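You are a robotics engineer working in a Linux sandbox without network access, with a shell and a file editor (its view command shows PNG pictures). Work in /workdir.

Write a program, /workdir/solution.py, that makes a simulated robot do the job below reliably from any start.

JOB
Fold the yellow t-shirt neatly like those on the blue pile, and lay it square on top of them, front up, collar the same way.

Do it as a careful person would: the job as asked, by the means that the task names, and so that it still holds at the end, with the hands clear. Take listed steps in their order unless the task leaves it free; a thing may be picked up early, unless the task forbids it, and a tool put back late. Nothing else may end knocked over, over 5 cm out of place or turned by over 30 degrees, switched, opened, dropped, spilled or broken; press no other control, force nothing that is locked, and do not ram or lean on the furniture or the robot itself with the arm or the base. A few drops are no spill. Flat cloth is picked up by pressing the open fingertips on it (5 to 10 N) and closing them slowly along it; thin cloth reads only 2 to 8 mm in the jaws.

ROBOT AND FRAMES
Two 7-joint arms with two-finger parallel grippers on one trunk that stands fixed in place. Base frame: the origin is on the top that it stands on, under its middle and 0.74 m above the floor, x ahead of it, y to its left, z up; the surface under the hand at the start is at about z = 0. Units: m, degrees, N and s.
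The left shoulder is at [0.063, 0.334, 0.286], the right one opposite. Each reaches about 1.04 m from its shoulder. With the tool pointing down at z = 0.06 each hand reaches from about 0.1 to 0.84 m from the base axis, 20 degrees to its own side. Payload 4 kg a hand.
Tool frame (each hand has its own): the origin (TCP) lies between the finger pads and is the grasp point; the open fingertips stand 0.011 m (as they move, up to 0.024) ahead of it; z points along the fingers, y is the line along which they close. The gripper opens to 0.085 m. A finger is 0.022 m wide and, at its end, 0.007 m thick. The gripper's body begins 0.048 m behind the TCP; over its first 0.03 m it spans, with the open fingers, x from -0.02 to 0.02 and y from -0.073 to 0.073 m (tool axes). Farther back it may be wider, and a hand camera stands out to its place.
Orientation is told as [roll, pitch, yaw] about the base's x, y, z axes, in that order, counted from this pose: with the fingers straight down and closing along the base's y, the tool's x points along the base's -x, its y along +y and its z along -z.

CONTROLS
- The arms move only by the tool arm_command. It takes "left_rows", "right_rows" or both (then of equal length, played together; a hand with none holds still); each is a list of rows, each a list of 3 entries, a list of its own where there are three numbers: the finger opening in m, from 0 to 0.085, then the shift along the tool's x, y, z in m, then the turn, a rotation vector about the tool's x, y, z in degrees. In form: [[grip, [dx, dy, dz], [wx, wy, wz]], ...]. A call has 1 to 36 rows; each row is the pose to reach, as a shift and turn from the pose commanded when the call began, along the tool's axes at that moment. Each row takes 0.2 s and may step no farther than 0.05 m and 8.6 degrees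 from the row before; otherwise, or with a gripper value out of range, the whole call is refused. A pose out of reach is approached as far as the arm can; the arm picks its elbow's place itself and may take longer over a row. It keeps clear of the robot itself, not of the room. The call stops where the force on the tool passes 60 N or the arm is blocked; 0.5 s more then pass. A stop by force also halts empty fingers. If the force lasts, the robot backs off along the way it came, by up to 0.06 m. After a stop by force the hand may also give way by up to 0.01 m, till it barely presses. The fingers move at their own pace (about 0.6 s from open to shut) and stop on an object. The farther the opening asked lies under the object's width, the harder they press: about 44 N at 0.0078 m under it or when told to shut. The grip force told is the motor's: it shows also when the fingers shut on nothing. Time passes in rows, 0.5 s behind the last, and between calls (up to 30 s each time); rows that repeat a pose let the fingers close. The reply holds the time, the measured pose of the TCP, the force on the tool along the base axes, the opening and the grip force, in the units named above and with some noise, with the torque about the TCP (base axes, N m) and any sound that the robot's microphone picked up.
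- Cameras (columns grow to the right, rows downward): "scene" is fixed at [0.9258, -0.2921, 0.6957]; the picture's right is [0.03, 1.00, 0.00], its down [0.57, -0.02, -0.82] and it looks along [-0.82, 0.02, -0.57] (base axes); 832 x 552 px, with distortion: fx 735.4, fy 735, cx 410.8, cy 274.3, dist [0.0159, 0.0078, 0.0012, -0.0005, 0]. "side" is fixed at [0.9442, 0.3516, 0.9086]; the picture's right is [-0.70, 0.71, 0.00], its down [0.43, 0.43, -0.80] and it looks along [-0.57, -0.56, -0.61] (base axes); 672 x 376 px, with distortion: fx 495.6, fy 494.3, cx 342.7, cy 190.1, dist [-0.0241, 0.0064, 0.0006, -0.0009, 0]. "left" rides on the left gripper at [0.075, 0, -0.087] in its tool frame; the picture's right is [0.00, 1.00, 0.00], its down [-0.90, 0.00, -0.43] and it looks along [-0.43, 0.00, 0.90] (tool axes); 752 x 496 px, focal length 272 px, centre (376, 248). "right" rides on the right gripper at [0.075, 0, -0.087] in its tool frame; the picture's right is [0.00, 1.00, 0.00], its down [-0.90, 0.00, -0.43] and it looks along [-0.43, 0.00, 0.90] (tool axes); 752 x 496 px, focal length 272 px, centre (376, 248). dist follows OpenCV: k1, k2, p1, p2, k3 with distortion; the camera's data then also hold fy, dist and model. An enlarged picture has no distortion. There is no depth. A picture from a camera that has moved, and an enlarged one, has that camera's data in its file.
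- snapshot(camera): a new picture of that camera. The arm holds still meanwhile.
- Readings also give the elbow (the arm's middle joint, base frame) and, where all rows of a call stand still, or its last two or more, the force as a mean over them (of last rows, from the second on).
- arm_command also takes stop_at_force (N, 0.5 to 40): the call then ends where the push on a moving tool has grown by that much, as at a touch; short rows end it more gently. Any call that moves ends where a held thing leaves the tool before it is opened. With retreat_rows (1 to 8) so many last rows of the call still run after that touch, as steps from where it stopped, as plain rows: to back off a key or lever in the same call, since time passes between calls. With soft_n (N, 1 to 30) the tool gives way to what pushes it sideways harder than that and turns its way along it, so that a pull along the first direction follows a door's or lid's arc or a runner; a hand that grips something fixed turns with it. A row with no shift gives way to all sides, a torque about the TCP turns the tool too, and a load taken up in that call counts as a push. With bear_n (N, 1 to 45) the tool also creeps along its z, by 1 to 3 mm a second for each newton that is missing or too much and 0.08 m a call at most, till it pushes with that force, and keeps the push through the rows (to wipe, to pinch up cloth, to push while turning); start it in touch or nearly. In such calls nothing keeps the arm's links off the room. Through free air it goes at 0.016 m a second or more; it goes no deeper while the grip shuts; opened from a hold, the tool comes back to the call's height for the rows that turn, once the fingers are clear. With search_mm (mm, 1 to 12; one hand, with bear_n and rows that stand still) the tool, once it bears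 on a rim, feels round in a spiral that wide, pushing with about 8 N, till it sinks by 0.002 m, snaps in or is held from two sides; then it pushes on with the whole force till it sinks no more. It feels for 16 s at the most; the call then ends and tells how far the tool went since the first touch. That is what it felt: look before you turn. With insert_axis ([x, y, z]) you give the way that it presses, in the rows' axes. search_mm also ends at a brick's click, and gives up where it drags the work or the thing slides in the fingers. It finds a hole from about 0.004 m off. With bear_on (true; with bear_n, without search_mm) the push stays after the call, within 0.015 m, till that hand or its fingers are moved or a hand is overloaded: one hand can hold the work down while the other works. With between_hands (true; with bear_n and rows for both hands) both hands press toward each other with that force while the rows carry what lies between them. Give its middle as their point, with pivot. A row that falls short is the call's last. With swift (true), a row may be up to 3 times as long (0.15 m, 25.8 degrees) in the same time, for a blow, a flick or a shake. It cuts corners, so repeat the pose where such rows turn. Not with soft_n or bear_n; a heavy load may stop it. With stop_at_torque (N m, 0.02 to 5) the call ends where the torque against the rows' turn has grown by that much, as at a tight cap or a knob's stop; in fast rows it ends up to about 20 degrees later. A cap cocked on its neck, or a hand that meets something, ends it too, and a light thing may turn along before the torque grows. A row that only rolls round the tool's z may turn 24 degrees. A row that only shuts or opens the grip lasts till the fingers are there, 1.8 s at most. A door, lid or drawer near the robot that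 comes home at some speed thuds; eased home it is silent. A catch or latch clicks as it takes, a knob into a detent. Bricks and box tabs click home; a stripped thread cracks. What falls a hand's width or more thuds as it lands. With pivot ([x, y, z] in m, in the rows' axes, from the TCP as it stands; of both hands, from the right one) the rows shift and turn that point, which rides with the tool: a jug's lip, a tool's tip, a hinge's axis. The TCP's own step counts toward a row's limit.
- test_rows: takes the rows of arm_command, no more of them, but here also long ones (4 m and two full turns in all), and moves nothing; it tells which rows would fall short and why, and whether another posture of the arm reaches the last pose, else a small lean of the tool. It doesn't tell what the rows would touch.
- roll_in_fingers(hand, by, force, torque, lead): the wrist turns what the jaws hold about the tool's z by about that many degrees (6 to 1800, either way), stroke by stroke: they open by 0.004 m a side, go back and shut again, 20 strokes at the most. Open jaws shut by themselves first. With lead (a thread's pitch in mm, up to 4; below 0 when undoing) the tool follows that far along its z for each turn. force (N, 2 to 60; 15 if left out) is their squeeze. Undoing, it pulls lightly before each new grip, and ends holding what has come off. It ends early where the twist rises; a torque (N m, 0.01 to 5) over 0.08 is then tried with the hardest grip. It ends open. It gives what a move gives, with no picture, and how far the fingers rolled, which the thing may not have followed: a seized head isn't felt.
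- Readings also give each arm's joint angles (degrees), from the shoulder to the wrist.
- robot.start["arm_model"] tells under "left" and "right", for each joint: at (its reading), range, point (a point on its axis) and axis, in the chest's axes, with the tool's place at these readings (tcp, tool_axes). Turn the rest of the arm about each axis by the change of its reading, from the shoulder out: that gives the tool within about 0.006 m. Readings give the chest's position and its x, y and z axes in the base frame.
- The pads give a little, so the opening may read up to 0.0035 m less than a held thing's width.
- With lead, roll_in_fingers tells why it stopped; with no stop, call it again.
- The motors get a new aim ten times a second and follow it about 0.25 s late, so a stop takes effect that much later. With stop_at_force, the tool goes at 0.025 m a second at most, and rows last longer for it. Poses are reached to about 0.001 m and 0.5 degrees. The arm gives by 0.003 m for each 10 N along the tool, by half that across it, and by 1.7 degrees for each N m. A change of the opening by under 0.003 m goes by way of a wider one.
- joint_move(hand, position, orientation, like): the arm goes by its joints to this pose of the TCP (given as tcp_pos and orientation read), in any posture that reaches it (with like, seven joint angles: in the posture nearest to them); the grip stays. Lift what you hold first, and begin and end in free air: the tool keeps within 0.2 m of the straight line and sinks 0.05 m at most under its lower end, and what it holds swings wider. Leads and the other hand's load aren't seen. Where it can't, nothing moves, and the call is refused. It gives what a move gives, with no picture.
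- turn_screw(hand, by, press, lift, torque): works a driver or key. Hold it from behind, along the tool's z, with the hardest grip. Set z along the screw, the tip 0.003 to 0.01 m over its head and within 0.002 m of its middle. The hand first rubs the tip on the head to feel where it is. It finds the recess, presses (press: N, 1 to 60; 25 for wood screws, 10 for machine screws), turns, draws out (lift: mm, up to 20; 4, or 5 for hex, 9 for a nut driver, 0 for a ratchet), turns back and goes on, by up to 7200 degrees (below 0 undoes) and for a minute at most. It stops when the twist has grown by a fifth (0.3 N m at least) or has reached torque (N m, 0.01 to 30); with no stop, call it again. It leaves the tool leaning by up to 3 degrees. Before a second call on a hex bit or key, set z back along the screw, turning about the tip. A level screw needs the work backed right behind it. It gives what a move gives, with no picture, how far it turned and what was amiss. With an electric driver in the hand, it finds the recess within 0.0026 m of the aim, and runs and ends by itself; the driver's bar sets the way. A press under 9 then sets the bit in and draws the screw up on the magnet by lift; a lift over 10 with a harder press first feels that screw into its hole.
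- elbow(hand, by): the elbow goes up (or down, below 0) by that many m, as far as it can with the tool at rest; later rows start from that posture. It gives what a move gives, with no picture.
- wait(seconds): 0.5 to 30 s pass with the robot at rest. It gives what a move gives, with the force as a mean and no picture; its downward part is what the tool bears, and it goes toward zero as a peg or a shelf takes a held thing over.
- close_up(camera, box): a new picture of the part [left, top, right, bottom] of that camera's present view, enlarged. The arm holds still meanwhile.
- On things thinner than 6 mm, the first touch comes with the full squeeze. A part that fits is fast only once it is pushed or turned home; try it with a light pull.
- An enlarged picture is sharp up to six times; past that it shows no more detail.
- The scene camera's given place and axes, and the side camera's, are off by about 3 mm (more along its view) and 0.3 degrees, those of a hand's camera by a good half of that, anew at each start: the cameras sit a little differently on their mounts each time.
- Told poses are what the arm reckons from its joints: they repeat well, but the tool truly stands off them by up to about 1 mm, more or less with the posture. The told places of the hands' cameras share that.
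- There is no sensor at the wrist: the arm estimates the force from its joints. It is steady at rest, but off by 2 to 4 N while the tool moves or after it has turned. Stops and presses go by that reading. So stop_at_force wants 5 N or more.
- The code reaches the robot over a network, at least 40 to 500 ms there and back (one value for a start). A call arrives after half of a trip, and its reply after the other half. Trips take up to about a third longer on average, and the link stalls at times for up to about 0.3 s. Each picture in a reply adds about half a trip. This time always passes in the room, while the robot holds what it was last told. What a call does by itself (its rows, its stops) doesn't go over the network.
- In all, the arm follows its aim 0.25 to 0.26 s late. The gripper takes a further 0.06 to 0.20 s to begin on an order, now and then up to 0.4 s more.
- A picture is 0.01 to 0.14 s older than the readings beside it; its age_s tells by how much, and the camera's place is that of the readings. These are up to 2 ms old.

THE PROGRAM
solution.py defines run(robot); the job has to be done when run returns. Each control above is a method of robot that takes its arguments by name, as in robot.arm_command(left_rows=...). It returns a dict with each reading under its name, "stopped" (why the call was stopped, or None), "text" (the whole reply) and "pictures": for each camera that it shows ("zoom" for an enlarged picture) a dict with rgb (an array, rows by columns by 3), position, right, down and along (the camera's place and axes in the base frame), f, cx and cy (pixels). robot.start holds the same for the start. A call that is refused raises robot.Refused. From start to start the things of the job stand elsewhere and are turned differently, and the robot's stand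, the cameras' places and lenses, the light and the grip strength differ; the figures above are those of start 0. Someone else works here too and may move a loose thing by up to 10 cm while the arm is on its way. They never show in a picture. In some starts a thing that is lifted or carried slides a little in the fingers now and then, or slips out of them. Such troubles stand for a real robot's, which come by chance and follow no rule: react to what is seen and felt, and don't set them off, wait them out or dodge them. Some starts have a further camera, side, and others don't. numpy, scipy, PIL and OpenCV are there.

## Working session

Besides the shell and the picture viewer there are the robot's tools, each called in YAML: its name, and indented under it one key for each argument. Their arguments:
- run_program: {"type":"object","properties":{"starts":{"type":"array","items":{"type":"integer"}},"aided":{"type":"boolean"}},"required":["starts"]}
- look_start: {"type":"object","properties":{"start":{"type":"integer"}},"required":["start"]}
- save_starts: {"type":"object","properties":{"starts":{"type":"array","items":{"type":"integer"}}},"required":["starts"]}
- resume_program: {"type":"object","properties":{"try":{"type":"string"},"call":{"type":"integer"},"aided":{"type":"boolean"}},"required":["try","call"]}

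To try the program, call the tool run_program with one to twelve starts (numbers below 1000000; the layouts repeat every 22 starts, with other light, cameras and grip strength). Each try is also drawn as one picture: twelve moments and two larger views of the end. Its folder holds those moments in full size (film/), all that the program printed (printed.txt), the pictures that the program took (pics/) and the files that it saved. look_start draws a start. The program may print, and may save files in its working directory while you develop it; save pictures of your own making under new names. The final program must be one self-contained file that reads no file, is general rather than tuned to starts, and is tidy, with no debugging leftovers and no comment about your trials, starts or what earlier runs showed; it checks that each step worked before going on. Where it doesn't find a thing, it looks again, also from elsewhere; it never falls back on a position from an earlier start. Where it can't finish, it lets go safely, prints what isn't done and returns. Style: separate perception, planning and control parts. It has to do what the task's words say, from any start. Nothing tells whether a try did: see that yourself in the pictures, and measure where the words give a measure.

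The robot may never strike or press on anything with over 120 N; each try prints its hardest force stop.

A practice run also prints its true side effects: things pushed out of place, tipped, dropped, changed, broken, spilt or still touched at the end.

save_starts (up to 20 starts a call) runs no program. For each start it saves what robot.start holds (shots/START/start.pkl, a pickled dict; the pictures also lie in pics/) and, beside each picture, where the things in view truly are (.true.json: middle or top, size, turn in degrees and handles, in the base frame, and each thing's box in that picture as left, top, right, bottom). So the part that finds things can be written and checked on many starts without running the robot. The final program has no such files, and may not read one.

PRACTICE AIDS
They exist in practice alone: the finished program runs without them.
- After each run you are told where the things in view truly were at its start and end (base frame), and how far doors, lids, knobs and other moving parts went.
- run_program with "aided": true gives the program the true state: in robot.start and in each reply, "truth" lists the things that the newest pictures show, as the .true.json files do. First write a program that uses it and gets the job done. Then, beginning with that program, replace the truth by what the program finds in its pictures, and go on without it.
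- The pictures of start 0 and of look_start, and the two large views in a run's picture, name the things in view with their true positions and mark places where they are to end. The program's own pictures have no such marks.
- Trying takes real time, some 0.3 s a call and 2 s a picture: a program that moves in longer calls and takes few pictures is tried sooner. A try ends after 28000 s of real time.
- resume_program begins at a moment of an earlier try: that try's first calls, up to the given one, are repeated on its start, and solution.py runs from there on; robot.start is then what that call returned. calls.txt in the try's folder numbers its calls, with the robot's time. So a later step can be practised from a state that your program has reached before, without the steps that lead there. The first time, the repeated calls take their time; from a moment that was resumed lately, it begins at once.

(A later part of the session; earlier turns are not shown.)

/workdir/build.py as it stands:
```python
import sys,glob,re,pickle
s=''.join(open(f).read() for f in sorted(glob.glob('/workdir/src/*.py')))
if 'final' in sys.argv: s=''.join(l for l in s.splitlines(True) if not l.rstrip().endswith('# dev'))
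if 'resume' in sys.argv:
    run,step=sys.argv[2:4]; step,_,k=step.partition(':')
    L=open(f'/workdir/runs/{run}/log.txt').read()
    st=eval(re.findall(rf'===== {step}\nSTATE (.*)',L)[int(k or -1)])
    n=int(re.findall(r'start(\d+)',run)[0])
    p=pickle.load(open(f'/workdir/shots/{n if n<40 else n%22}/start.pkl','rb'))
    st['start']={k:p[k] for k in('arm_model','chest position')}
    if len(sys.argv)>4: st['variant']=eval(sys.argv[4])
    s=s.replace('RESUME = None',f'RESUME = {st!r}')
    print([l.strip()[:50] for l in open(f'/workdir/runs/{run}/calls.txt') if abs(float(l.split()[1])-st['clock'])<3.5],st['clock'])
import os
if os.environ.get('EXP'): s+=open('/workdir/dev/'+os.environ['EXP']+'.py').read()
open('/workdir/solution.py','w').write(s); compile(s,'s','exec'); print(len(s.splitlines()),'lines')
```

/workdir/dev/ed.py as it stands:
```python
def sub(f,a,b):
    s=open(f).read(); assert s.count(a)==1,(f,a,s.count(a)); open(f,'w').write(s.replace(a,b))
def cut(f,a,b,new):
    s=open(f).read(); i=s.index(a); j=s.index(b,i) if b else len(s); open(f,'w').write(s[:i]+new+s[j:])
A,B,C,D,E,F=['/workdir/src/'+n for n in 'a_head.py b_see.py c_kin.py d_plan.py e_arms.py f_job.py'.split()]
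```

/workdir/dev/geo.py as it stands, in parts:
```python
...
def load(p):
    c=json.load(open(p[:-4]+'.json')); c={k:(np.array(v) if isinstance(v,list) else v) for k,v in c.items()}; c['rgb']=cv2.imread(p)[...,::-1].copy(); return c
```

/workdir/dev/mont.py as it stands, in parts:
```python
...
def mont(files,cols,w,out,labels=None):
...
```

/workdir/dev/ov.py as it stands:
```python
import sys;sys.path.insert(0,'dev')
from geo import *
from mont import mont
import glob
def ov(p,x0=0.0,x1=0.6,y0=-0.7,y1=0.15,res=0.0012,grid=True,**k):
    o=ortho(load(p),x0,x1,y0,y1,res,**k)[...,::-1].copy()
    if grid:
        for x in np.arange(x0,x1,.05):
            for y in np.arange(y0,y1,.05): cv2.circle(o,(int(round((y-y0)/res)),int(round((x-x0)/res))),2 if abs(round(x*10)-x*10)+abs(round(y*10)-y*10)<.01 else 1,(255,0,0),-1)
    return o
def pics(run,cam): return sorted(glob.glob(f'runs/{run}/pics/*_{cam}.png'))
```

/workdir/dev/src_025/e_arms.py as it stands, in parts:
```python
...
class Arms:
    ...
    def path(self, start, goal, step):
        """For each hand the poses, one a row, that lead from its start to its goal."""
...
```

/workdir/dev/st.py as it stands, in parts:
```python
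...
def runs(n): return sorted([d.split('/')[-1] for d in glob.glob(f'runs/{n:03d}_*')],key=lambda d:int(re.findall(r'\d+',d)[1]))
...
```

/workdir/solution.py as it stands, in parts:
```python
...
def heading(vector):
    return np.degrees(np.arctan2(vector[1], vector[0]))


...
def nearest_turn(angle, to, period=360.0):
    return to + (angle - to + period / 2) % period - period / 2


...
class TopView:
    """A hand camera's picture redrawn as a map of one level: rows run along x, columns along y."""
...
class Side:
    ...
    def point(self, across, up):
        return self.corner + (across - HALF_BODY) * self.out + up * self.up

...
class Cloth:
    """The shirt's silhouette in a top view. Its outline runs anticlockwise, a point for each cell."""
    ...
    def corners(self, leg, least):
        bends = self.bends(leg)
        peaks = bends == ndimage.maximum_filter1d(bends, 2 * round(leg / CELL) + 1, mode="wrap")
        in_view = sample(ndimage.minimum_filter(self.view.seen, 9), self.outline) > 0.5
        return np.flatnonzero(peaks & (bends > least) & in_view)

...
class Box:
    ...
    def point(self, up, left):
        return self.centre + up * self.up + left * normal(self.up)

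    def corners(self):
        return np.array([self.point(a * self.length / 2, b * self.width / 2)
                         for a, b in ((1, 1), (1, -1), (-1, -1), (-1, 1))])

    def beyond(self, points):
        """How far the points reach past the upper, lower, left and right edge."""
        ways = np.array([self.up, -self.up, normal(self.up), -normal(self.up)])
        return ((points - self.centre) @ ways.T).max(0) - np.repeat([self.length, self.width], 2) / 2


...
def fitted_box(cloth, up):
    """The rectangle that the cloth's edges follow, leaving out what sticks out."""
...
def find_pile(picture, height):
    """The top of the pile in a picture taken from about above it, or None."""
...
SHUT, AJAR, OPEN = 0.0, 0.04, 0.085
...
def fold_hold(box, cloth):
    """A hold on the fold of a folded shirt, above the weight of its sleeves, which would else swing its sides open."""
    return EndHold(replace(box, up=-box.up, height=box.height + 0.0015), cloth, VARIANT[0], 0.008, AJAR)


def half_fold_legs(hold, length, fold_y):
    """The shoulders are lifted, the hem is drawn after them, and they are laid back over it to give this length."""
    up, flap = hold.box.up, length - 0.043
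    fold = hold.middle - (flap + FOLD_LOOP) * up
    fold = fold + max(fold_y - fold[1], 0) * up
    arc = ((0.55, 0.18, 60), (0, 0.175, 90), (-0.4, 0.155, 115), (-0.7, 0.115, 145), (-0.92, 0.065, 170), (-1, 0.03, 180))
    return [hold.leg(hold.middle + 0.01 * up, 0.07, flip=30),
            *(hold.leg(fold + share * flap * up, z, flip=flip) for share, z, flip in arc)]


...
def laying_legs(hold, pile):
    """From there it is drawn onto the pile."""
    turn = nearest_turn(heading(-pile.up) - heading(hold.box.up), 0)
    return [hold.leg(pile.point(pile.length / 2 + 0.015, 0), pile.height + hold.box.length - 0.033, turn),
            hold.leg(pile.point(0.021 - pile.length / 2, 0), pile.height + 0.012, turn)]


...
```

View /workdir/dev/m.png

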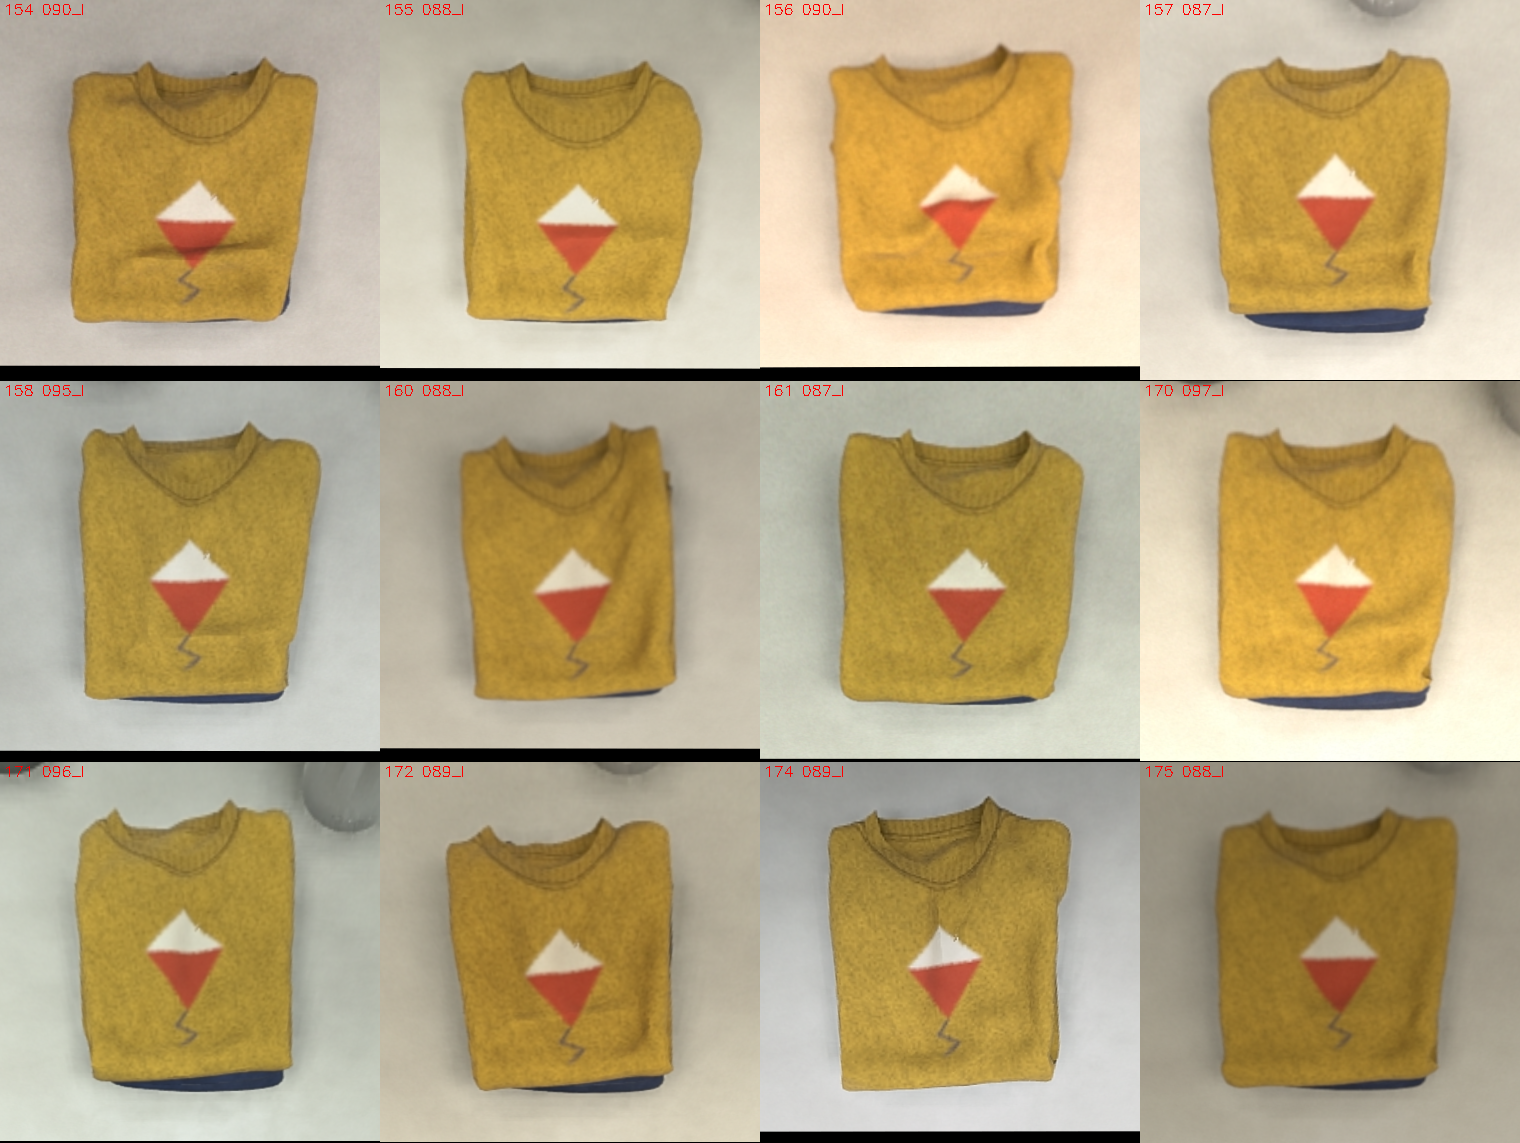

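```bash
cd /workdir && ls runs/025_start156/film runs/025_start156 && cat dev/st.py dev/mont.py && cat runs/025_start156/calls.txt | head -80 | cut -c1-100
```

```text
runs/025_start156:
calls.txt
film
film.png
log.txt
pics
printed.txt
solution.py

runs/025_start156/film:
00_0s.png
01_17s.png
02_28s.png
03_45s.png
04_62s.png
05_73s.png
06_90s.png
07_101s.png
08_115s.png
09_133s.png
10_149s.png
11_165s.png
"""stage pictures: st(run) -> list of (stage, cam, file)"""
import sys,re,glob,json; sys.path.insert(0,'/workdir/dev'); sys.path.insert(0,'/workdir')
from ov import *
def st(run):
    calls=[l.split() for l in open(f'runs/{run}/calls.txt')]
    times=[float(c[1]) for c in calls if c[3]=='snapshot']
    files=[f for f in sorted(glob.glob(f'runs/{run}/pics/*.png')) if '/000_' not in f]
    L=open(f'runs/{run}/log.txt').read()
    m=re.findall(r'PIC (\w+)',L)
    if glob.glob(f'runs/{run}/x_*'): m=re.findall(r'PIC (\w+) (?:left|right)',L); files=[f for f in files if f.endswith(('left.png','right.png'))]
    if not m:
        marks=[(float(t),s) for s,t in re.findall(r'\[(\w+)[^\]]*\] t=([\d.]+)',L)]
        m=[[s for t0,s in marks if t0<=t][-1] for t in times]
    return [(s,f.split('_')[-1][:-4],f) for s,f in zip(m,files)]
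def get(run,stage,cam,i=0):
    f=[f for s,c,f in st(run) if s==stage and c==cam]
    return f[i] if -len(f)<=i<len(f) else None
def runs(n): return sorted([d.split('/')[-1] for d in glob.glob(f'runs/{n:03d}_*')],key=lambda d:int(re.findall(r'\d+',d)[1]))
def show(n,items,box,cols,w,out='dev/m.png',only=None):
    ims=[];lab=[]
    for r in runs(n):
        if only and int(re.findall(r'\d+',r)[1]) not in only: continue
        for it in items:
            f=get(r,*it)
            if f: ims.append(ov(f,*box,res=(box[3]-box[2])/w) if box and it[1] in('left','right') else cv2.imread(f)); lab.append(r[9:]+' '+f.split('/')[-1][:5])
    mont(ims,cols,w,out,lab)
import sys,cv2,numpy as np
def mont(files,cols,w,out,labels=None):
    ims=[]
    for i,f in enumerate(files):
        im=cv2.imread(f) if isinstance(f,str) else f
        im=cv2.resize(im,(w,int(im.shape[0]*w/im.shape[1])),interpolation=cv2.INTER_AREA)
        lab=labels[i] if labels else (f.split('/')[-1][:-4] if isinstance(f,str) else str(i))
        cv2.putText(im,lab,(3,14),0,0.5,(0,0,255),1)
        ims.append(im)
    h=max(i.shape[0] for i in ims)
    rows=(len(ims)+cols-1)//cols
    M=np.zeros((rows*h,cols*w,3),np.uint8)
    for i,im in enumerate(ims):
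        r,c=divmod(i,cols); M[r*h:r*h+im.shape[0],c*w:c*w+w]=im
    cv2.imwrite(out,M)
if __name__=='__main__':
    mont(sys.argv[4:],int(sys.argv[2]),int(sys.argv[3]),sys.argv[1])
1 8.8 s joint_move
2 16.8 s joint_move
3 17.3 s snapshot
4 19.3 s arm_command
5 19.8 s snapshot
6 21.8 s arm_command
7 22.2 s snapshot
8 24.7 s arm_command
9 25.1 s snapshot
10 27.8 s arm_command
11 28.2 s snapshot
12 30.3 s arm_command
13 30.8 s snapshot
14 33.7 s arm_command
15 34.8 s arm_command
16 36.1 s arm_command
17 36.5 s snapshot
18 45.1 s arm_command
19 48.6 s arm_command
20 49.0 s snapshot
21 51.5 s arm_command
22 51.9 s snapshot
23 54.8 s arm_command
24 55.9 s arm_command
25 62.2 s arm_command
26 64.3 s arm_command
27 67.1 s arm_command
28 67.5 s snapshot
29 69.6 s arm_command
30 70.1 s snapshot
31 73.0 s arm_command
32 74.8 s arm_command
33 77.3 s arm_command
34 84.1 s arm_command
35 84.5 s snapshot
36 85.2 s snapshot
37 89.8 s arm_command
38 91.9 s arm_command
39 95.8 s arm_command
40 96.2 s snapshot
41 100.9 s arm_command
42 101.3 s snapshot
43 104.2 s arm_command
44 105.4 s arm_command
45 109.3 s arm_command
46 111.5 s arm_command
47 114.7 s arm_command
48 115.1 s snapshot
49 117.8 s arm_command
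50 118.2 s snapshot
51 121.6 s arm_command
52 122.8 s arm_command
53 127.9 s arm_command
54 132.9 s arm_command
55 134.2 s arm_command
56 137.2 s arm_command
57 137.6 s snapshot
58 140.1 s arm_command
59 140.5 s snapshot
60 143.5 s arm_command
61 143.9 s snapshot
62 146.8 s arm_command
63 148.7 s arm_command
64 153.5 s arm_command
65 153.8 s snapshot
66 157.6 s arm_command
67 160.8 s arm_command
68 164.2 s arm_command
69 164.6 s snapshot
```

View /workdir/runs/025_start156/film.png

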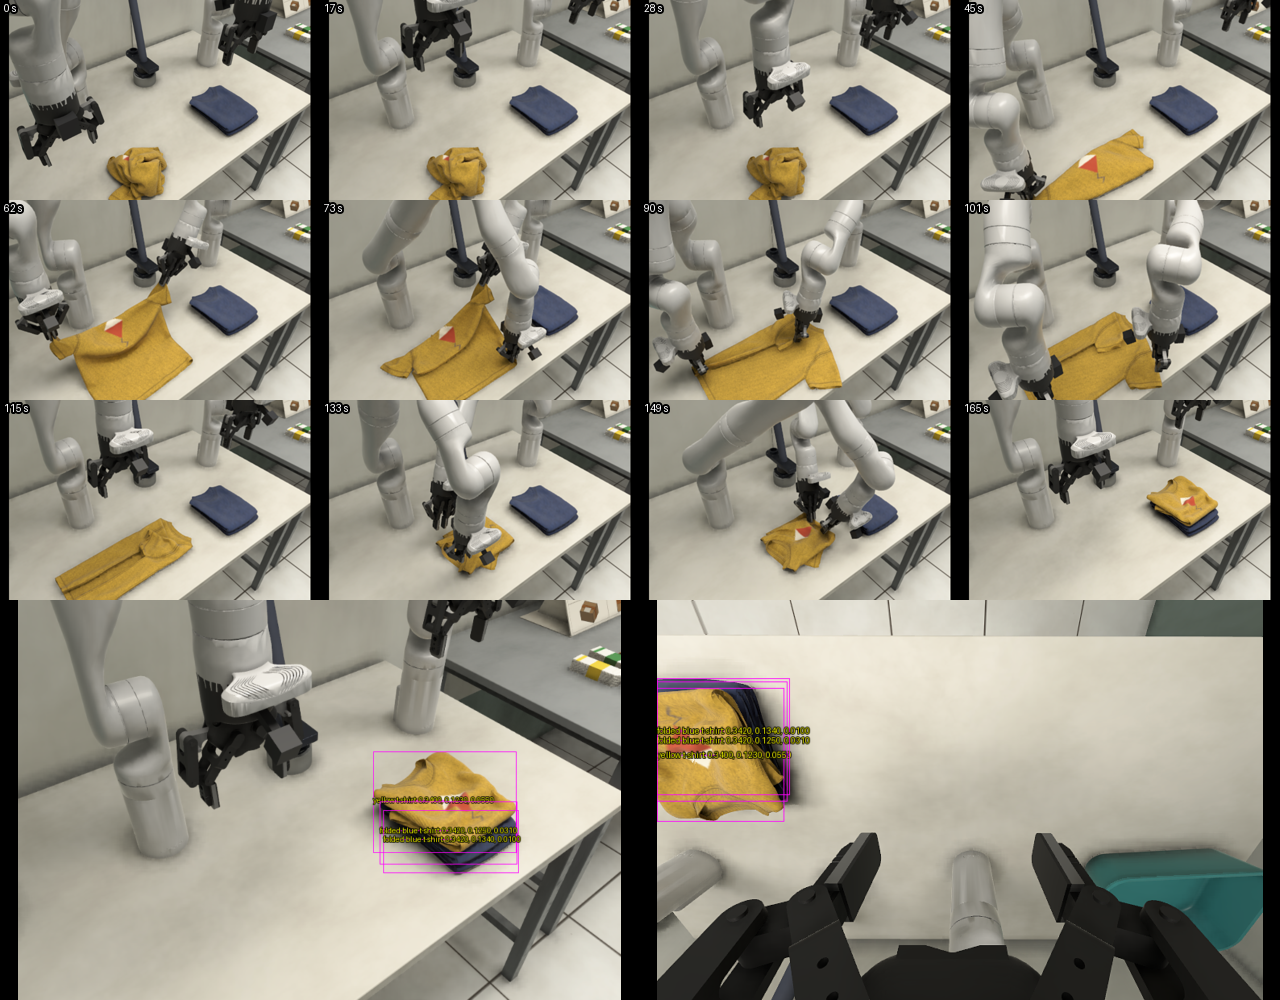

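```bash
cd /workdir && cat > dev/side.py <<'E'
import sys; sys.path.insert(0,'dev')
from st import *
ims=[];lab=[]
for r in runs(int(sys.argv[1])):
    f=sorted(glob.glob(f'runs/{r}/film/*.png'))[-1]
    im=cv2.imread(f); g=im.astype(float)
    m=((g[...,2]-g[...,0])/(g[...,2]+20)>.45)&(g[...,1]>.6*g[...,2])
    n,l,s,c=cv2.connectedComponentsWithStats(np.uint8(m)); 
    if n<2: continue
    x,y=c[1+np.argmax(s[1:,4])]
    ims.append(cv2.resize(cv2.getRectSubPix(im,(200,160),(x,y+8)),(600,480),interpolation=cv2.INTER_CUBIC)); lab.append(r[9:])
mont(ims,4,380,'dev/m.png',lab)
E
python3 dev/side.py 25; python3 dev/flare.py 25; grep -h truth runs/025_start156/log.txt | tail -1
```

```text
025_start154   80  88  83  89  84  88 101 |  79  91  84 102  83  99  97 |  92 108  87 103  79  99  99
025_start155   75  89  79  93  72  94 100 |  80  94  86  99  89  98  98 |  99  99  98  92  84  85 104
025_start156   87  87  86  90  88  88  99 |  89  74 102  98 104  76  92 | 107  89 101  85 101  79 101
025_start157   77  80  84  84  82  86 104 |  78  84  81  88  84  92  89 |  97 103  92  98  83  87  97
025_start158   92  82  88  86  88  84 100 |  86  82  91  81  91  85  98 | 109  87 104  83  93  75  98
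025_start160   74  80  84  82  88  84 101 |  70  78  88  86  92  88  83 |  90  82  90  82  87  81  92
025_start161   77  89  84  90  83  90 101 |  82  82  88  88  89  91  92 |  99 103  95  97  87  95  99
025_start170   87  85  90  82  89  81  99 |  82  84  90  88  89  91  96 | 100  94 103  92  92  84 101
025_start171   90  78  92  78  96  80 100 |  86  79  85 104  86  90  99 | 102  78  99  79  97  75  97
025_start172   84  80  88  82  89  82 101 |  75  76  89  78  92  80  82 | 103  84  98  82  92  74  99
025_start174   91  85  86  86  87  89 105 |  88  80  96  87  96  86  97 | 116  84 105  83 104  78 100
025_start175   78  83  84  88  84  88 103 |  81  75  94  78  98  82  91 | 110  88 106  84 102  77 101
median         82  84  85  86  87  87 101 |  82  81  88  88  90  89  94 | 101  89  98  85  92  80  99
std             6   3   3   4   5   3   1 |   5   5   5   8   5   6   5 |   7   9   5   7   7   7   2
    truth {'centre': [0.34, 0.123, 0.055], 'corners': [[0.235, 0.223, 0.065], [0.246, 0.026, 0.063], [0.441, 0.05, 0.068], [0.427, 0.216, 0.054]], 'top_z': 0.083, 'own_corners': [[0.256, 0.099, 0.052], [0.251, 0.149, 0.054], [0.277, 0.103, 0.057], [0.291, 0.027, 0.044]], 'lies_open': 0.28, 'neck': [0.235, 0.12, 0.044]}
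```

View /workdir/dev/m.png

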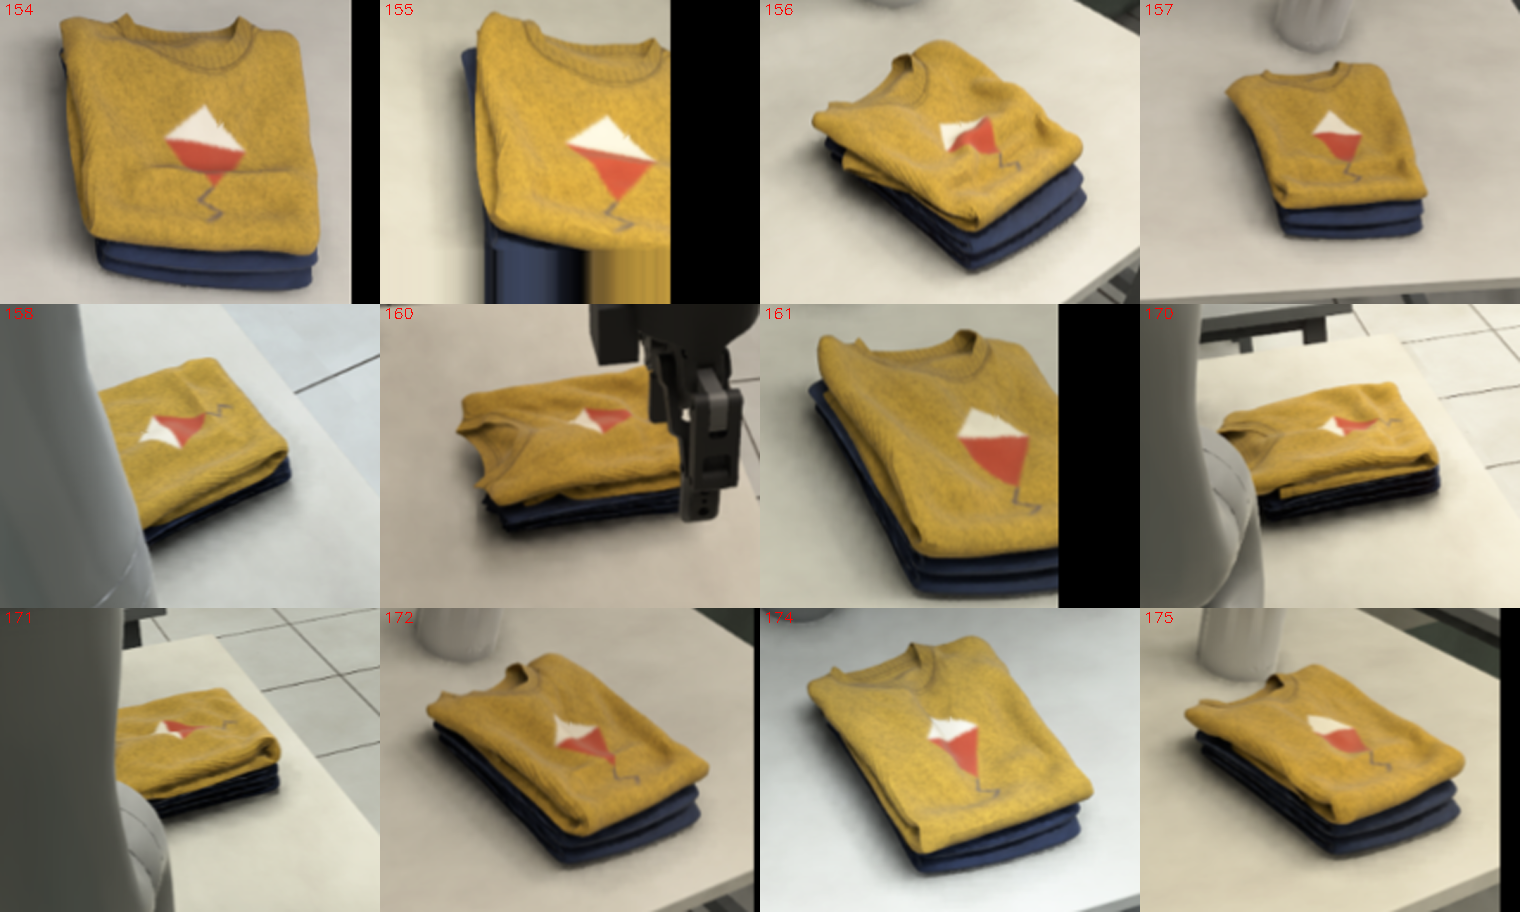

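```bash
cd /workdir && python3 - <<'E'
import sys; sys.path.insert(0,'dev')
from ed import *
sub(D,"cloth, VARIANT[0], 0.008, AJAR)","cloth, 0.078, 0.008, AJAR)")
sub(D,"pile.point(0.021 - pile.length / 2, 0)","pile.point(0.018 - pile.length / 2, 0)")
sub(D,"up, flap = hold.box.up, length - 0.043","up, flap = hold.box.up, length - 0.04")
E
python3 build.py && python3 dev/mock.py 0 6 | tail; python3 build.py final && python3 -m pyflakes solution.py; grep -n "VARIANT\|FAULT\|log(\|# dev" solution.py; cp solution.py dev/final_026.py
cat > dev/fin2.py <<'E'
"""final measures from the pictures only (works for the final build)"""
import sys; sys.path.insert(0,'dev')
from st import *
import solution as S
S.log=lambda *a:None
mm=lambda v:' '.join('%d'%round(x*1000) for x in np.atleast_1d(v))
ims=[];lab=[]
for r in runs(int(sys.argv[1])):
    fs=sorted(glob.glob(f'runs/{r}/pics/*left.png'))
    pile=None
    for f in fs[-2::-1]:
        pile=S.find_pile(load(f),.042)
        if pile and pile.length*pile.width>.04: break
    c=S.Cloth(S.TopView(load(fs[-1]),.054),.6)
    if not c.found: print(r,'no cloth'); continue
    b=S.fitted_box(c,pile.up); e=pile.beyond(c.outline)
    print(r[9:],'edges',mm(e),'size diff',mm([e[0]+e[1],e[2]+e[3]]),'box',mm([b.length,b.width]),'out',mm(b.beyond(c.outline)),'turn %.0f'%S.nearest_turn(S.heading(b.up)-S.heading(pile.up),0),'|',open(f'runs/{r}/printed.txt').read().strip().replace('\n',' / '))
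    p=pile.centre
    im=ov(fs[-1],p[0]-0.16,p[0]+0.16,p[1]-0.16,p[1]+0.16,res=0.32/380,z=0.055,grid=False)
    cv2.polylines(im,[np.int32((pile.corners()-p+.16)[:,::-1]*380/.32)],True,(255,0,0),1)
    ims.append(im); lab.append(r[9:])
mont(ims,4,380,'dev/m.png',lab)
E
```

```text
1320 lines
Done: the shirt lies folded on the pile.
0 t=133 {('pick_up', 'arms'): 0.018}
Done: the shirt lies folded on the pile.
6 t=133 {('pick_up', 'arms'): 0.022}
1259 lines
162:    smooth = cv2.blur(np.log(view.rgb), (25, 2))
260:    shade = np.log(sample(cloth.view.rgb[..., 0], points))
448:    shades = [np.log(np.float32(picture["rgb"]).sum(2) + 10) for picture in pictures]
python3.13: No module named pyflakes
```

run_program:
  starts: [181,184,185,186,187,188,189,190,191,195,202,214]

```text
start 181: the program ran to its end; ended at 143 s after 69 calls; force stops 0; side effects: none; picture: runs/026_start181/film.png
truly, at the start (base frame, m): yellow t-shirt middle [0.334, -0.189, 0.035], its own corners (two of the hem, then the upper outer ends) [[0.379, -0.202, 0.003], [0.343, -0.18, 0.001], [0.32, -0.105, 0.001], [0.312, -0.291, 0.001]], the middle of its top edge [0.279, -0.181, 0.007], 20% lying open; folded blue t-shirt middle [0.339, 0.225, 0.031], turned 91.0 degrees
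truly, at the end (base frame, m): yellow t-shirt middle [0.349, 0.224, 0.053], its own corners (two of the hem, then the upper outer ends) [[0.264, 0.179, 0.052], [0.253, 0.247, 0.048], [0.275, 0.215, 0.055], [0.323, 0.141, 0.054]], the middle of its top edge [0.241, 0.226, 0.043], 29% lying open; folded blue t-shirt middle [0.347, 0.225, 0.031], turned 92.0 degrees; folded blue t-shirt middle [0.346, 0.233, 0.01], turned 89.0 degrees
Done: the shirt lies folded on the pile.

start 184: the program ran to its end; ended at 160 s after 69 calls; force stops 0; side effects: none; picture: runs/026_start184/film.png
truly, at the start (base frame, m): yellow t-shirt middle [0.346, 0.007, 0.035], its own corners (two of the hem, then the upper outer ends) [[0.392, 0.004, 0.003], [0.353, 0.018, 0.001], [0.314, 0.086, 0.001], [0.346, -0.098, 0.001]], the middle of its top edge [0.291, 0.002, 0.007], 21% lying open; folded blue t-shirt middle [0.339, 0.325, 0.031], turned 91.0 degrees; folded blue t-shirt middle [0.34, 0.333, 0.01], turned 89.0 degrees
truly, at the end (base frame, m): yellow t-shirt middle [0.351, 0.327, 0.054], its own corners (two of the hem, then the upper outer ends) [[0.279, 0.313, 0.051], [0.265, 0.348, 0.052], [0.287, 0.299, 0.067], [0.302, 0.246, 0.06]], the middle of its top edge [0.241, 0.333, 0.043], 27% lying open; folded blue t-shirt middle [0.345, 0.326, 0.031], turned 91.0 degrees; folded blue t-shirt middle [0.346, 0.334, 0.01], turned 88.0 degrees
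Done: the shirt lies folded on the pile.

start 185: the program ran to its end; ended at 175 s after 78 calls; force stops 0; side effects: none; picture: runs/026_start185/film.png
truly, at the start (base frame, m): yellow t-shirt middle [0.298, -0.066, 0.035], its own corners (two of the hem, then the upper outer ends) [[0.339, -0.044, 0.003], [0.298, -0.053, 0.001], [0.228, -0.017, 0.001], [0.355, -0.154, 0.001]], the middle of its top edge [0.254, -0.1, 0.006], 20% lying open
truly, at the end (base frame, m): yellow t-shirt middle [0.305, 0.273, 0.054], its own corners (two of the hem, then the upper outer ends) [[0.238, 0.242, 0.052], [0.226, 0.29, 0.054], [0.229, 0.271, 0.056], [0.248, 0.235, 0.056]], the middle of its top edge [0.191, 0.27, 0.043], 29% lying open; folded blue t-shirt middle [0.291, 0.275, 0.031], turned 92.0 degrees; folded blue t-shirt middle [0.292, 0.283, 0.01], turned 89.0 degrees
Done: the shirt lies folded on the pile.

start 186: the program ran to its end; ended at 140 s after 69 calls; force stops 0; side effects: none; picture: runs/026_start186/film.png
truly, at the start (base frame, m): yellow t-shirt middle [0.323, -0.243, 0.035], its own corners (two of the hem, then the upper outer ends) [[0.369, -0.249, 0.003], [0.331, -0.233, 0.001], [0.296, -0.162, 0.001], [0.317, -0.348, 0.001]], the middle of its top edge [0.268, -0.244, 0.007], 21% lying open; folded blue t-shirt middle [0.289, 0.175, 0.031], turned 91.0 degrees
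truly, at the end (base frame, m): yellow t-shirt middle [0.304, 0.176, 0.054], its own corners (two of the hem, then the upper outer ends) [[0.227, 0.152, 0.05], [0.229, 0.192, 0.048], [0.246, 0.133, 0.065], [0.284, 0.107, 0.053]], the middle of its top edge [0.185, 0.167, 0.043], 28% lying open; folded blue t-shirt middle [0.292, 0.176, 0.031], turned 91.0 degrees; folded blue t-shirt middle [0.293, 0.184, 0.01], turned 88.0 degrees
Done: the shirt lies folded on the pile.

start 187: the program ran to its end; ended at 190 s after 79 calls; force stops 0; side effects: none; picture: runs/026_start187/film.png
truly, at the start (base frame, m): yellow t-shirt middle [0.321, -0.395, 0.035], its own corners (two of the hem, then the upper outer ends) [[0.368, -0.396, 0.003], [0.328, -0.383, 0.001], [0.285, -0.317, 0.001], [0.327, -0.499, 0.001]], the middle of its top edge [0.267, -0.402, 0.007], 21% lying open; folded blue t-shirt middle [0.339, 0.025, 0.031], turned 91.0 degrees; folded blue t-shirt middle [0.34, 0.033, 0.01], turned 89.0 degrees
truly, at the end (base frame, m): yellow t-shirt middle [0.356, 0.028, 0.053], its own corners (two of the hem, then the upper outer ends) [[0.29, 0.014, 0.05], [0.273, 0.065, 0.047], [0.269, 0.034, 0.049], [0.289, 0.02, 0.052]], the middle of its top edge [0.239, 0.024, 0.043], 31% lying open; folded blue t-shirt middle [0.354, 0.026, 0.031], turned 92.0 degrees; folded blue t-shirt middle [0.354, 0.034, 0.01], turned 89.0 degrees
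Done: the shirt lies folded on the pile.

start 188: the program ran to its end; ended at 151 s after 69 calls; force stops 0; side effects: none; picture: runs/026_start188/film.png
truly, at the start (base frame, m): yellow t-shirt middle [0.388, -0.247, 0.035], its own corners (two of the hem, then the upper outer ends) [[0.433, -0.235, 0.003], [0.391, -0.234, 0.001], [0.333, -0.181, 0.001], [0.421, -0.346, 0.001]], the middle of its top edge [0.337, -0.268, 0.007], 21% lying open; folded blue t-shirt middle [0.339, 0.075, 0.031], turned 91.0 degrees; folded blue t-shirt middle [0.34, 0.084, 0.01], turned 89.0 degrees
truly, at the end (base frame, m): yellow t-shirt middle [0.348, 0.073, 0.055], its own corners (two of the hem, then the upper outer ends) [[0.264, 0.056, 0.058], [0.261, 0.099, 0.048], [0.304, 0.049, 0.071], [0.28, 0.05, 0.057]], the middle of its top edge [0.245, 0.074, 0.043], 27% lying open; folded blue t-shirt middle [0.343, 0.075, 0.031], turned 92.0 degrees; folded blue t-shirt middle [0.344, 0.083, 0.01], turned 89.0 degrees
Done: the shirt lies folded on the pile.

start 189: the program ran to its end; ended at 143 s after 69 calls; force stops 0; side effects: none; picture: runs/026_start189/film.png
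truly, at the start (base frame, m): yellow t-shirt middle [0.317, -0.266, 0.035], its own corners (two of the hem, then the upper outer ends) [[0.357, -0.243, 0.003], [0.316, -0.253, 0.001], [0.245, -0.219, 0.001], [0.376, -0.352, 0.001]], the middle of its top edge [0.274, -0.301, 0.007], 21% lying open; folded blue t-shirt middle [0.289, 0.075, 0.031], turned 91.0 degrees; folded blue t-shirt middle [0.29, 0.083, 0.01], turned 89.0 degrees
truly, at the end (base frame, m): yellow t-shirt middle [0.295, 0.074, 0.055], its own corners (two of the hem, then the upper outer ends) [[0.205, 0.045, 0.059], [0.203, 0.105, 0.056], [0.226, 0.062, 0.063], [0.254, -0.008, 0.057]], the middle of its top edge [0.193, 0.073, 0.049], 27% lying open; folded blue t-shirt middle [0.296, 0.075, 0.031], turned 92.0 degrees; folded blue t-shirt middle [0.296, 0.083, 0.01], turned 89.0 degrees
Done: the shirt lies folded on the pile.

start 190: the program ran to its end; ended at 153 s after 69 calls; force stops 0; side effects: none; picture: runs/026_start190/film.png
truly, at the start (base frame, m): yellow t-shirt middle [0.276, -0.174, 0.035], its own corners (two of the hem, then the upper outer ends) [[0.323, -0.174, 0.003], [0.283, -0.162, 0.001], [0.239, -0.097, 0.001], [0.284, -0.278, 0.001]], the middle of its top edge [0.222, -0.182, 0.007], 21% lying open; folded blue t-shirt middle [0.339, 0.225, 0.031], turned 91.0 degrees; folded blue t-shirt middle [0.34, 0.233, 0.01], turned 89.0 degrees
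truly, at the end (base frame, m): yellow t-shirt middle [0.346, 0.217, 0.055], its own corners (two of the hem, then the upper outer ends) [[0.266, 0.18, 0.055], [0.254, 0.258, 0.055], [0.292, 0.181, 0.075], [0.312, 0.137, 0.052]], the middle of its top edge [0.246, 0.223, 0.043], 27% lying open; folded blue t-shirt middle [0.345, 0.224, 0.031], turned 92.0 degrees; folded blue t-shirt middle [0.346, 0.232, 0.01], turned 89.0 degrees
Done: the shirt lies folded on the pile.

start 191: the program ran to its end; ended at 190 s after 79 calls; force stops 0; side effects: none; picture: runs/026_start191/film.png
truly, at the start (base frame, m): yellow t-shirt middle [0.277, -0.287, 0.035], its own corners (two of the hem, then the upper outer ends) [[0.322, -0.276, 0.003], [0.28, -0.274, 0.001], [0.223, -0.221, 0.001], [0.309, -0.386, 0.001]], the middle of its top edge [0.226, -0.308, 0.007], 20% lying open; folded blue t-shirt middle [0.289, 0.125, 0.031], turned 91.0 degrees; folded blue t-shirt middle [0.29, 0.133, 0.01], turned 89.0 degrees
truly, at the end (base frame, m): yellow t-shirt middle [0.301, 0.119, 0.053], its own corners (two of the hem, then the upper outer ends) [[0.223, 0.076, 0.051], [0.218, 0.137, 0.055], [0.244, 0.125, 0.059], [0.252, 0.013, 0.044]], the middle of its top edge [0.19, 0.113, 0.042], 30% lying open; folded blue t-shirt middle [0.305, 0.124, 0.031], turned 93.0 degrees; folded blue t-shirt middle [0.301, 0.132, 0.01], turned 89.0 degrees
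Done: the shirt lies folded on the pile.

start 195: the program ran to its end; ended at 216 s after 88 calls; force stops 0; side effects: none; picture: runs/026_start195/film.png
truly, at the start (base frame, m): yellow t-shirt middle [0.334, -0.218, 0.035], its own corners (two of the hem, then the upper outer ends) [[0.38, -0.225, 0.003], [0.342, -0.207, 0.001], [0.311, -0.135, 0.001], [0.324, -0.322, 0.001]], the middle of its top edge [0.279, -0.216, 0.007], 20% lying open; folded blue t-shirt middle [0.339, 0.125, 0.031], turned 91.0 degrees; folded blue t-shirt middle [0.34, 0.133, 0.01], turned 89.0 degrees
truly, at the end (base frame, m): yellow t-shirt middle [0.35, 0.128, 0.053], its own corners (two of the hem, then the upper outer ends) [[0.265, 0.074, 0.051], [0.282, 0.157, 0.051], [0.274, 0.121, 0.05], [0.296, 0.071, 0.05]], the middle of its top edge [0.237, 0.125, 0.038], 31% lying open; folded blue t-shirt middle [0.355, 0.126, 0.031], turned 91.0 degrees; folded blue t-shirt middle [0.356, 0.134, 0.01], turned 88.0 degrees
Done: the shirt lies folded on the pile.

start 202: the program ran to its end; ended at 163 s after 76 calls; force stops 0; side effects: none; picture: runs/026_start202/film.png
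truly, at the start (base frame, m): yellow t-shirt middle [0.26, -0.254, 0.035], its own corners (two of the hem, then the upper outer ends) [[0.305, -0.243, 0.003], [0.263, -0.241, 0.001], [0.205, -0.188, 0.001], [0.292, -0.353, 0.001]], the middle of its top edge [0.209, -0.275, 0.007], 21% lying open; folded blue t-shirt middle [0.239, 0.075, 0.031], turned 91.0 degrees; folded blue t-shirt middle [0.24, 0.083, 0.01], turned 89.0 degrees
truly, at the end (base frame, m): yellow t-shirt middle [0.247, 0.068, 0.055], its own corners (two of the hem, then the upper outer ends) [[0.165, 0.052, 0.058], [0.164, 0.091, 0.043], [0.182, 0.035, 0.067], [0.197, 0.016, 0.05]], the middle of its top edge [0.14, 0.064, 0.043], 27% lying open; folded blue t-shirt middle [0.243, 0.075, 0.031], turned 91.0 degrees; folded blue t-shirt middle [0.244, 0.084, 0.01], turned 88.0 degrees
Done: the shirt lies folded on the pile.

start 214: the program ran to its end; ended at 567 s after 250 calls; force stops 1, the hardest at 60 N; side effects: none; picture: runs/026_start214/film.png
truly, at the start (base frame, m): yellow t-shirt middle [0.286, -0.278, 0.035], its own corners (two of the hem, then the upper outer ends) [[0.331, -0.268, 0.003], [0.29, -0.265, 0.001], [0.233, -0.211, 0.001], [0.316, -0.378, 0.001]], the middle of its top edge [0.234, -0.298, 0.007], 21% lying open; folded blue t-shirt middle [0.239, 0.125, 0.031], turned 91.0 degrees
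truly, at the end (base frame, m): yellow t-shirt middle [0.162, -0.21, 0.017], its own corners (two of the hem, then the upper outer ends) [[0.167, -0.436, 0.011], [0.26, -0.259, 0.013], [0.142, -0.025, 0.015], [0.155, -0.302, 0.044]], the middle of its top edge [0.217, -0.125, 0.002], 30% lying open; folded blue t-shirt middle [0.239, 0.125, 0.031], turned 91.0 degrees; folded blue t-shirt middle [0.24, 0.133, 0.01], turned 89.0 degrees
Setback in fold_in_half: a move ended early (out of reach).
Setback in take_hem: the shirt is not where it should be.
Setback in take_hem: the hem does not lie straight.
Setback in turn_over: a move ended early (out of reach).
Setback in take_hem: the hem does not lie straight.
Setback in take_sleeve: a move ended early (stopped in row 28 (right hand): the force on the tool passed its limit at 60 N (the readings are from after the stop); the commanded pose is now the measured one).
Setback in take_hem: the hem does not lie straight.
Setback in take_hem: the shirt is not where it should be.
Setback in take_hem: the hem does not lie straight.
Not done: the shirt does not lie neatly folded on the pile; the hem does not lie straight.
```

```bash
cd /workdir && python3 dev/fin2.py 26 | cut -c1-200
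```

```text
181 edges -3 -6 6 8 size diff -8 13 box 211 195 out 7 1 5 0 turn -2 | Done: the shirt lies folded on the pile.
184 edges -3 -1 -6 12 size diff -4 6 box 211 183 out 7 8 3 1 turn -5 | Done: the shirt lies folded on the pile.
185 edges -8 5 5 8 size diff -3 13 box 216 193 out 12 6 5 3 turn -3 | Done: the shirt lies folded on the pile.
186 edges 2 1 -4 -2 size diff 4 -7 box 218 180 out 11 3 0 2 turn -0 | Done: the shirt lies folded on the pile.
187 edges -6 5 12 18 size diff -1 30 box 216 203 out 9 5 10 6 turn -3 | Done: the shirt lies folded on the pile.
188 edges -4 -5 -1 5 size diff -9 4 box 211 186 out 8 2 8 2 turn -3 | Done: the shirt lies folded on the pile.
189 edges -1 -7 0 14 size diff -9 14 box 208 189 out 9 4 9 3 turn -4 | Done: the shirt lies folded on the pile.
190 edges -2 -8 9 -5 size diff -10 5 box 202 182 out 12 0 7 5 turn 1 | Done: the shirt lies folded on the pile.
191 edges -11 5 18 9 size diff -6 28 box 211 205 out 7 3 12 2 turn 1 | Done: the shirt lies folded on the pile.
195 edges -3 0 15 20 size diff -3 35 box 216 202 out 9 0 11 11 turn -0 | Done: the shirt lies folded on the pile.
202 edges -4 -3 4 1 size diff -7 5 box 214 185 out 8 0 4 7 turn -2 | Done: the shirt lies folded on the pile.
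214 edges -62 -47 437 -388 size diff -109 50 box 106 193 out 20 6 28 22 turn -11 | Setback in fold_in_half: a move ended early (out of reach). / Setback in take_hem: the shirt is not where it should b
```

View /workdir/dev/m.png

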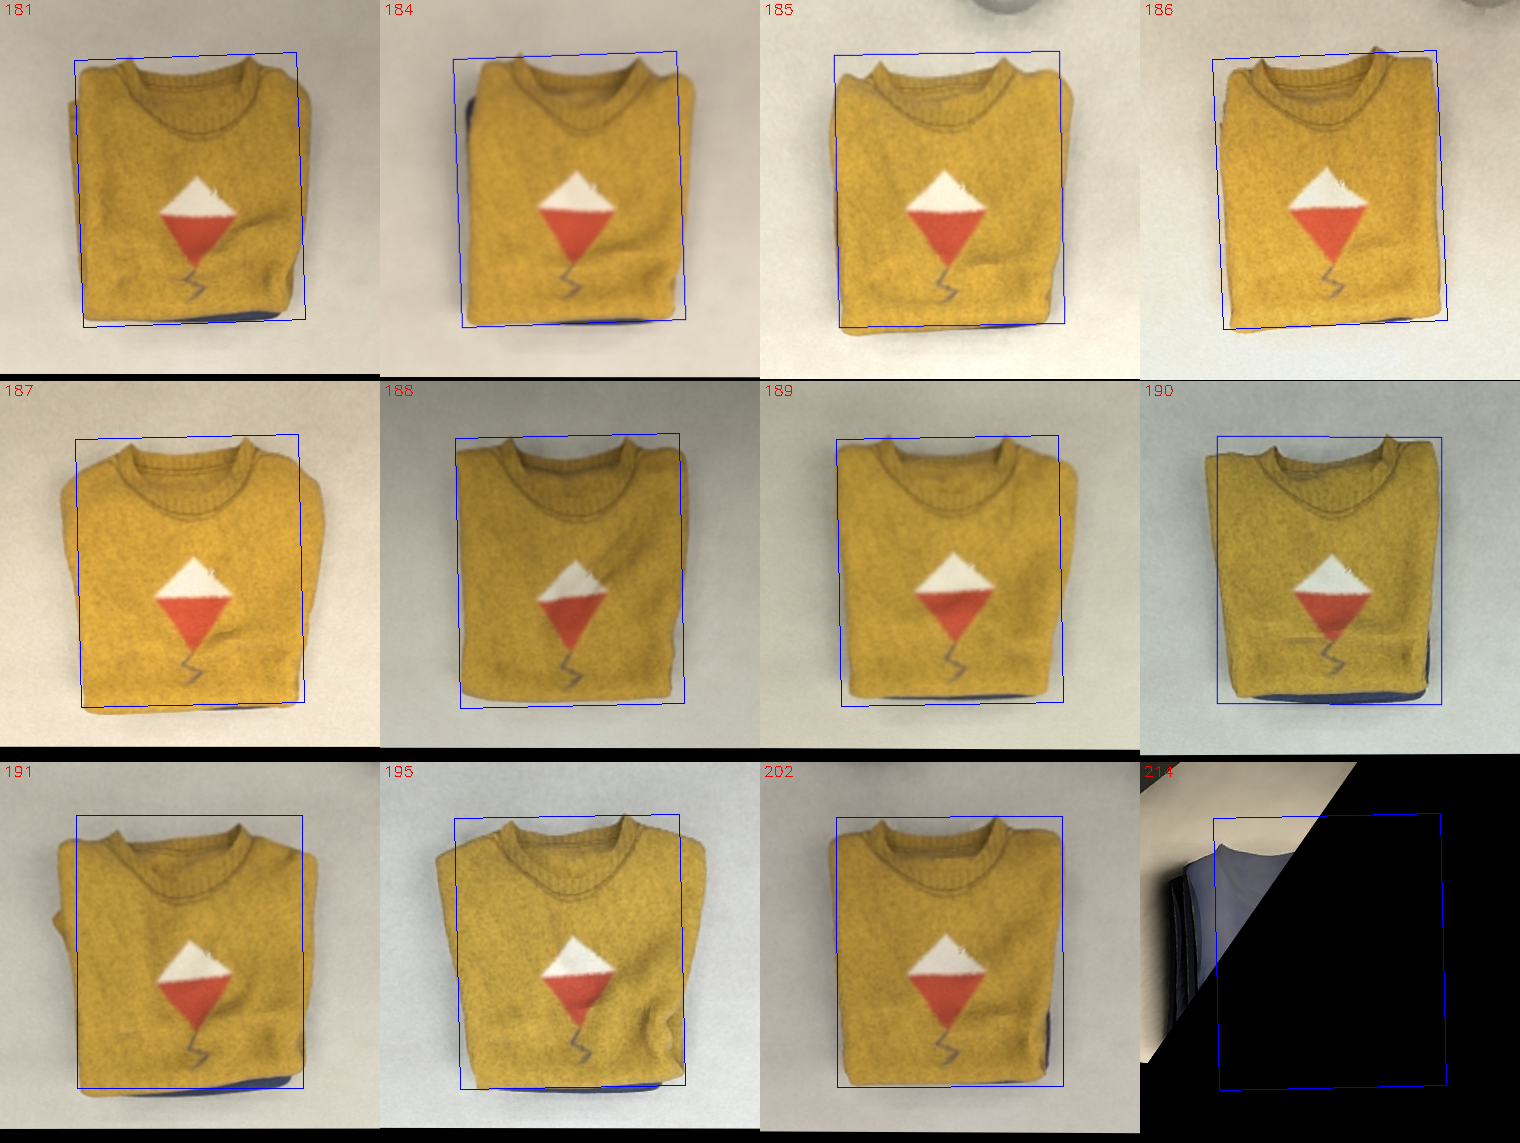

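```bash
cd /workdir && cat > dev/t.py <<'E'
import sys; sys.path.insert(0,'dev')
from st import *
ims=[];lab=[]
for n in (187,191,195):
    r=f'026_start{n}'
    fs=sorted(f for f in glob.glob(f'runs/{r}/pics/*.png') if '/000_' not in f)
    print(r,[f.split('/')[-1][:5] for f in fs])
    for i,box,z in ((15,(0.1,.6,-.62,-.0),.008),(18,(0.15,.5,-.4,-.05),.016),(21,(.15,.5,-.12,.28),.055)):
        ims.append(ov(fs[i],*box,res=.001,z=z,grid=False)); lab.append(f'{n} '+fs[i].split('/')[-1][:5])
mont(ims,3,420,'dev/m.png',lab)
E
python3 dev/t.py; sed -n 50,70p runs/026_start214/calls.txt
```

```text
026_start187 ['005_l', '007_l', '010_l', '012_r', '014_r', '017_r', '022_l', '026_l', '029_l', '037_r', '039_r', '046_r', '047_l', '053_r', '056_r', '064_r', '066_r', '075_l', '077_r', '080_r', '085_r', '090_l', '092_r', '097_r', '102_l']
026_start191 ['005_l', '007_l', '009_l', '012_r', '015_r', '017_r', '022_l', '026_l', '029_l', '037_r', '040_r', '047_r', '048_l', '054_r', '056_r', '065_r', '067_r', '076_l', '079_r', '081_r', '086_r', '091_l', '094_r', '098_r', '103_l']
026_start195 ['005_l', '007_l', '010_l', '012_r', '015_r', '017_r', '022_l', '026_l', '029_l', '037_r', '040_r', '047_r', '048_l', '054_r', '056_r', '064_r', '067_r', '076_l', '079_r', '081_r', '086_r', '091_l', '094_r', '098_r', '103_l', '109_r', '114_l']
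50 102.2 s snapshot
51 105.0 s arm_command
52 106.0 s arm_command
53 109.8 s arm_command
54 112.0 s arm_command
55 115.0 s arm_command
56 115.3 s snapshot
57 121.5 s arm_command
58 129.4 s joint_move
59 135.8 s joint_move
60 137.6 s arm_command
61 137.9 s snapshot
62 139.1 s arm_command
63 139.4 s snapshot
64 143.4 s arm_command
65 143.7 s snapshot
66 146.5 s arm_command
67 147.5 s arm_command
68 155.9 s arm_command
69 159.3 s arm_command
70 159.6 s snapshot
```

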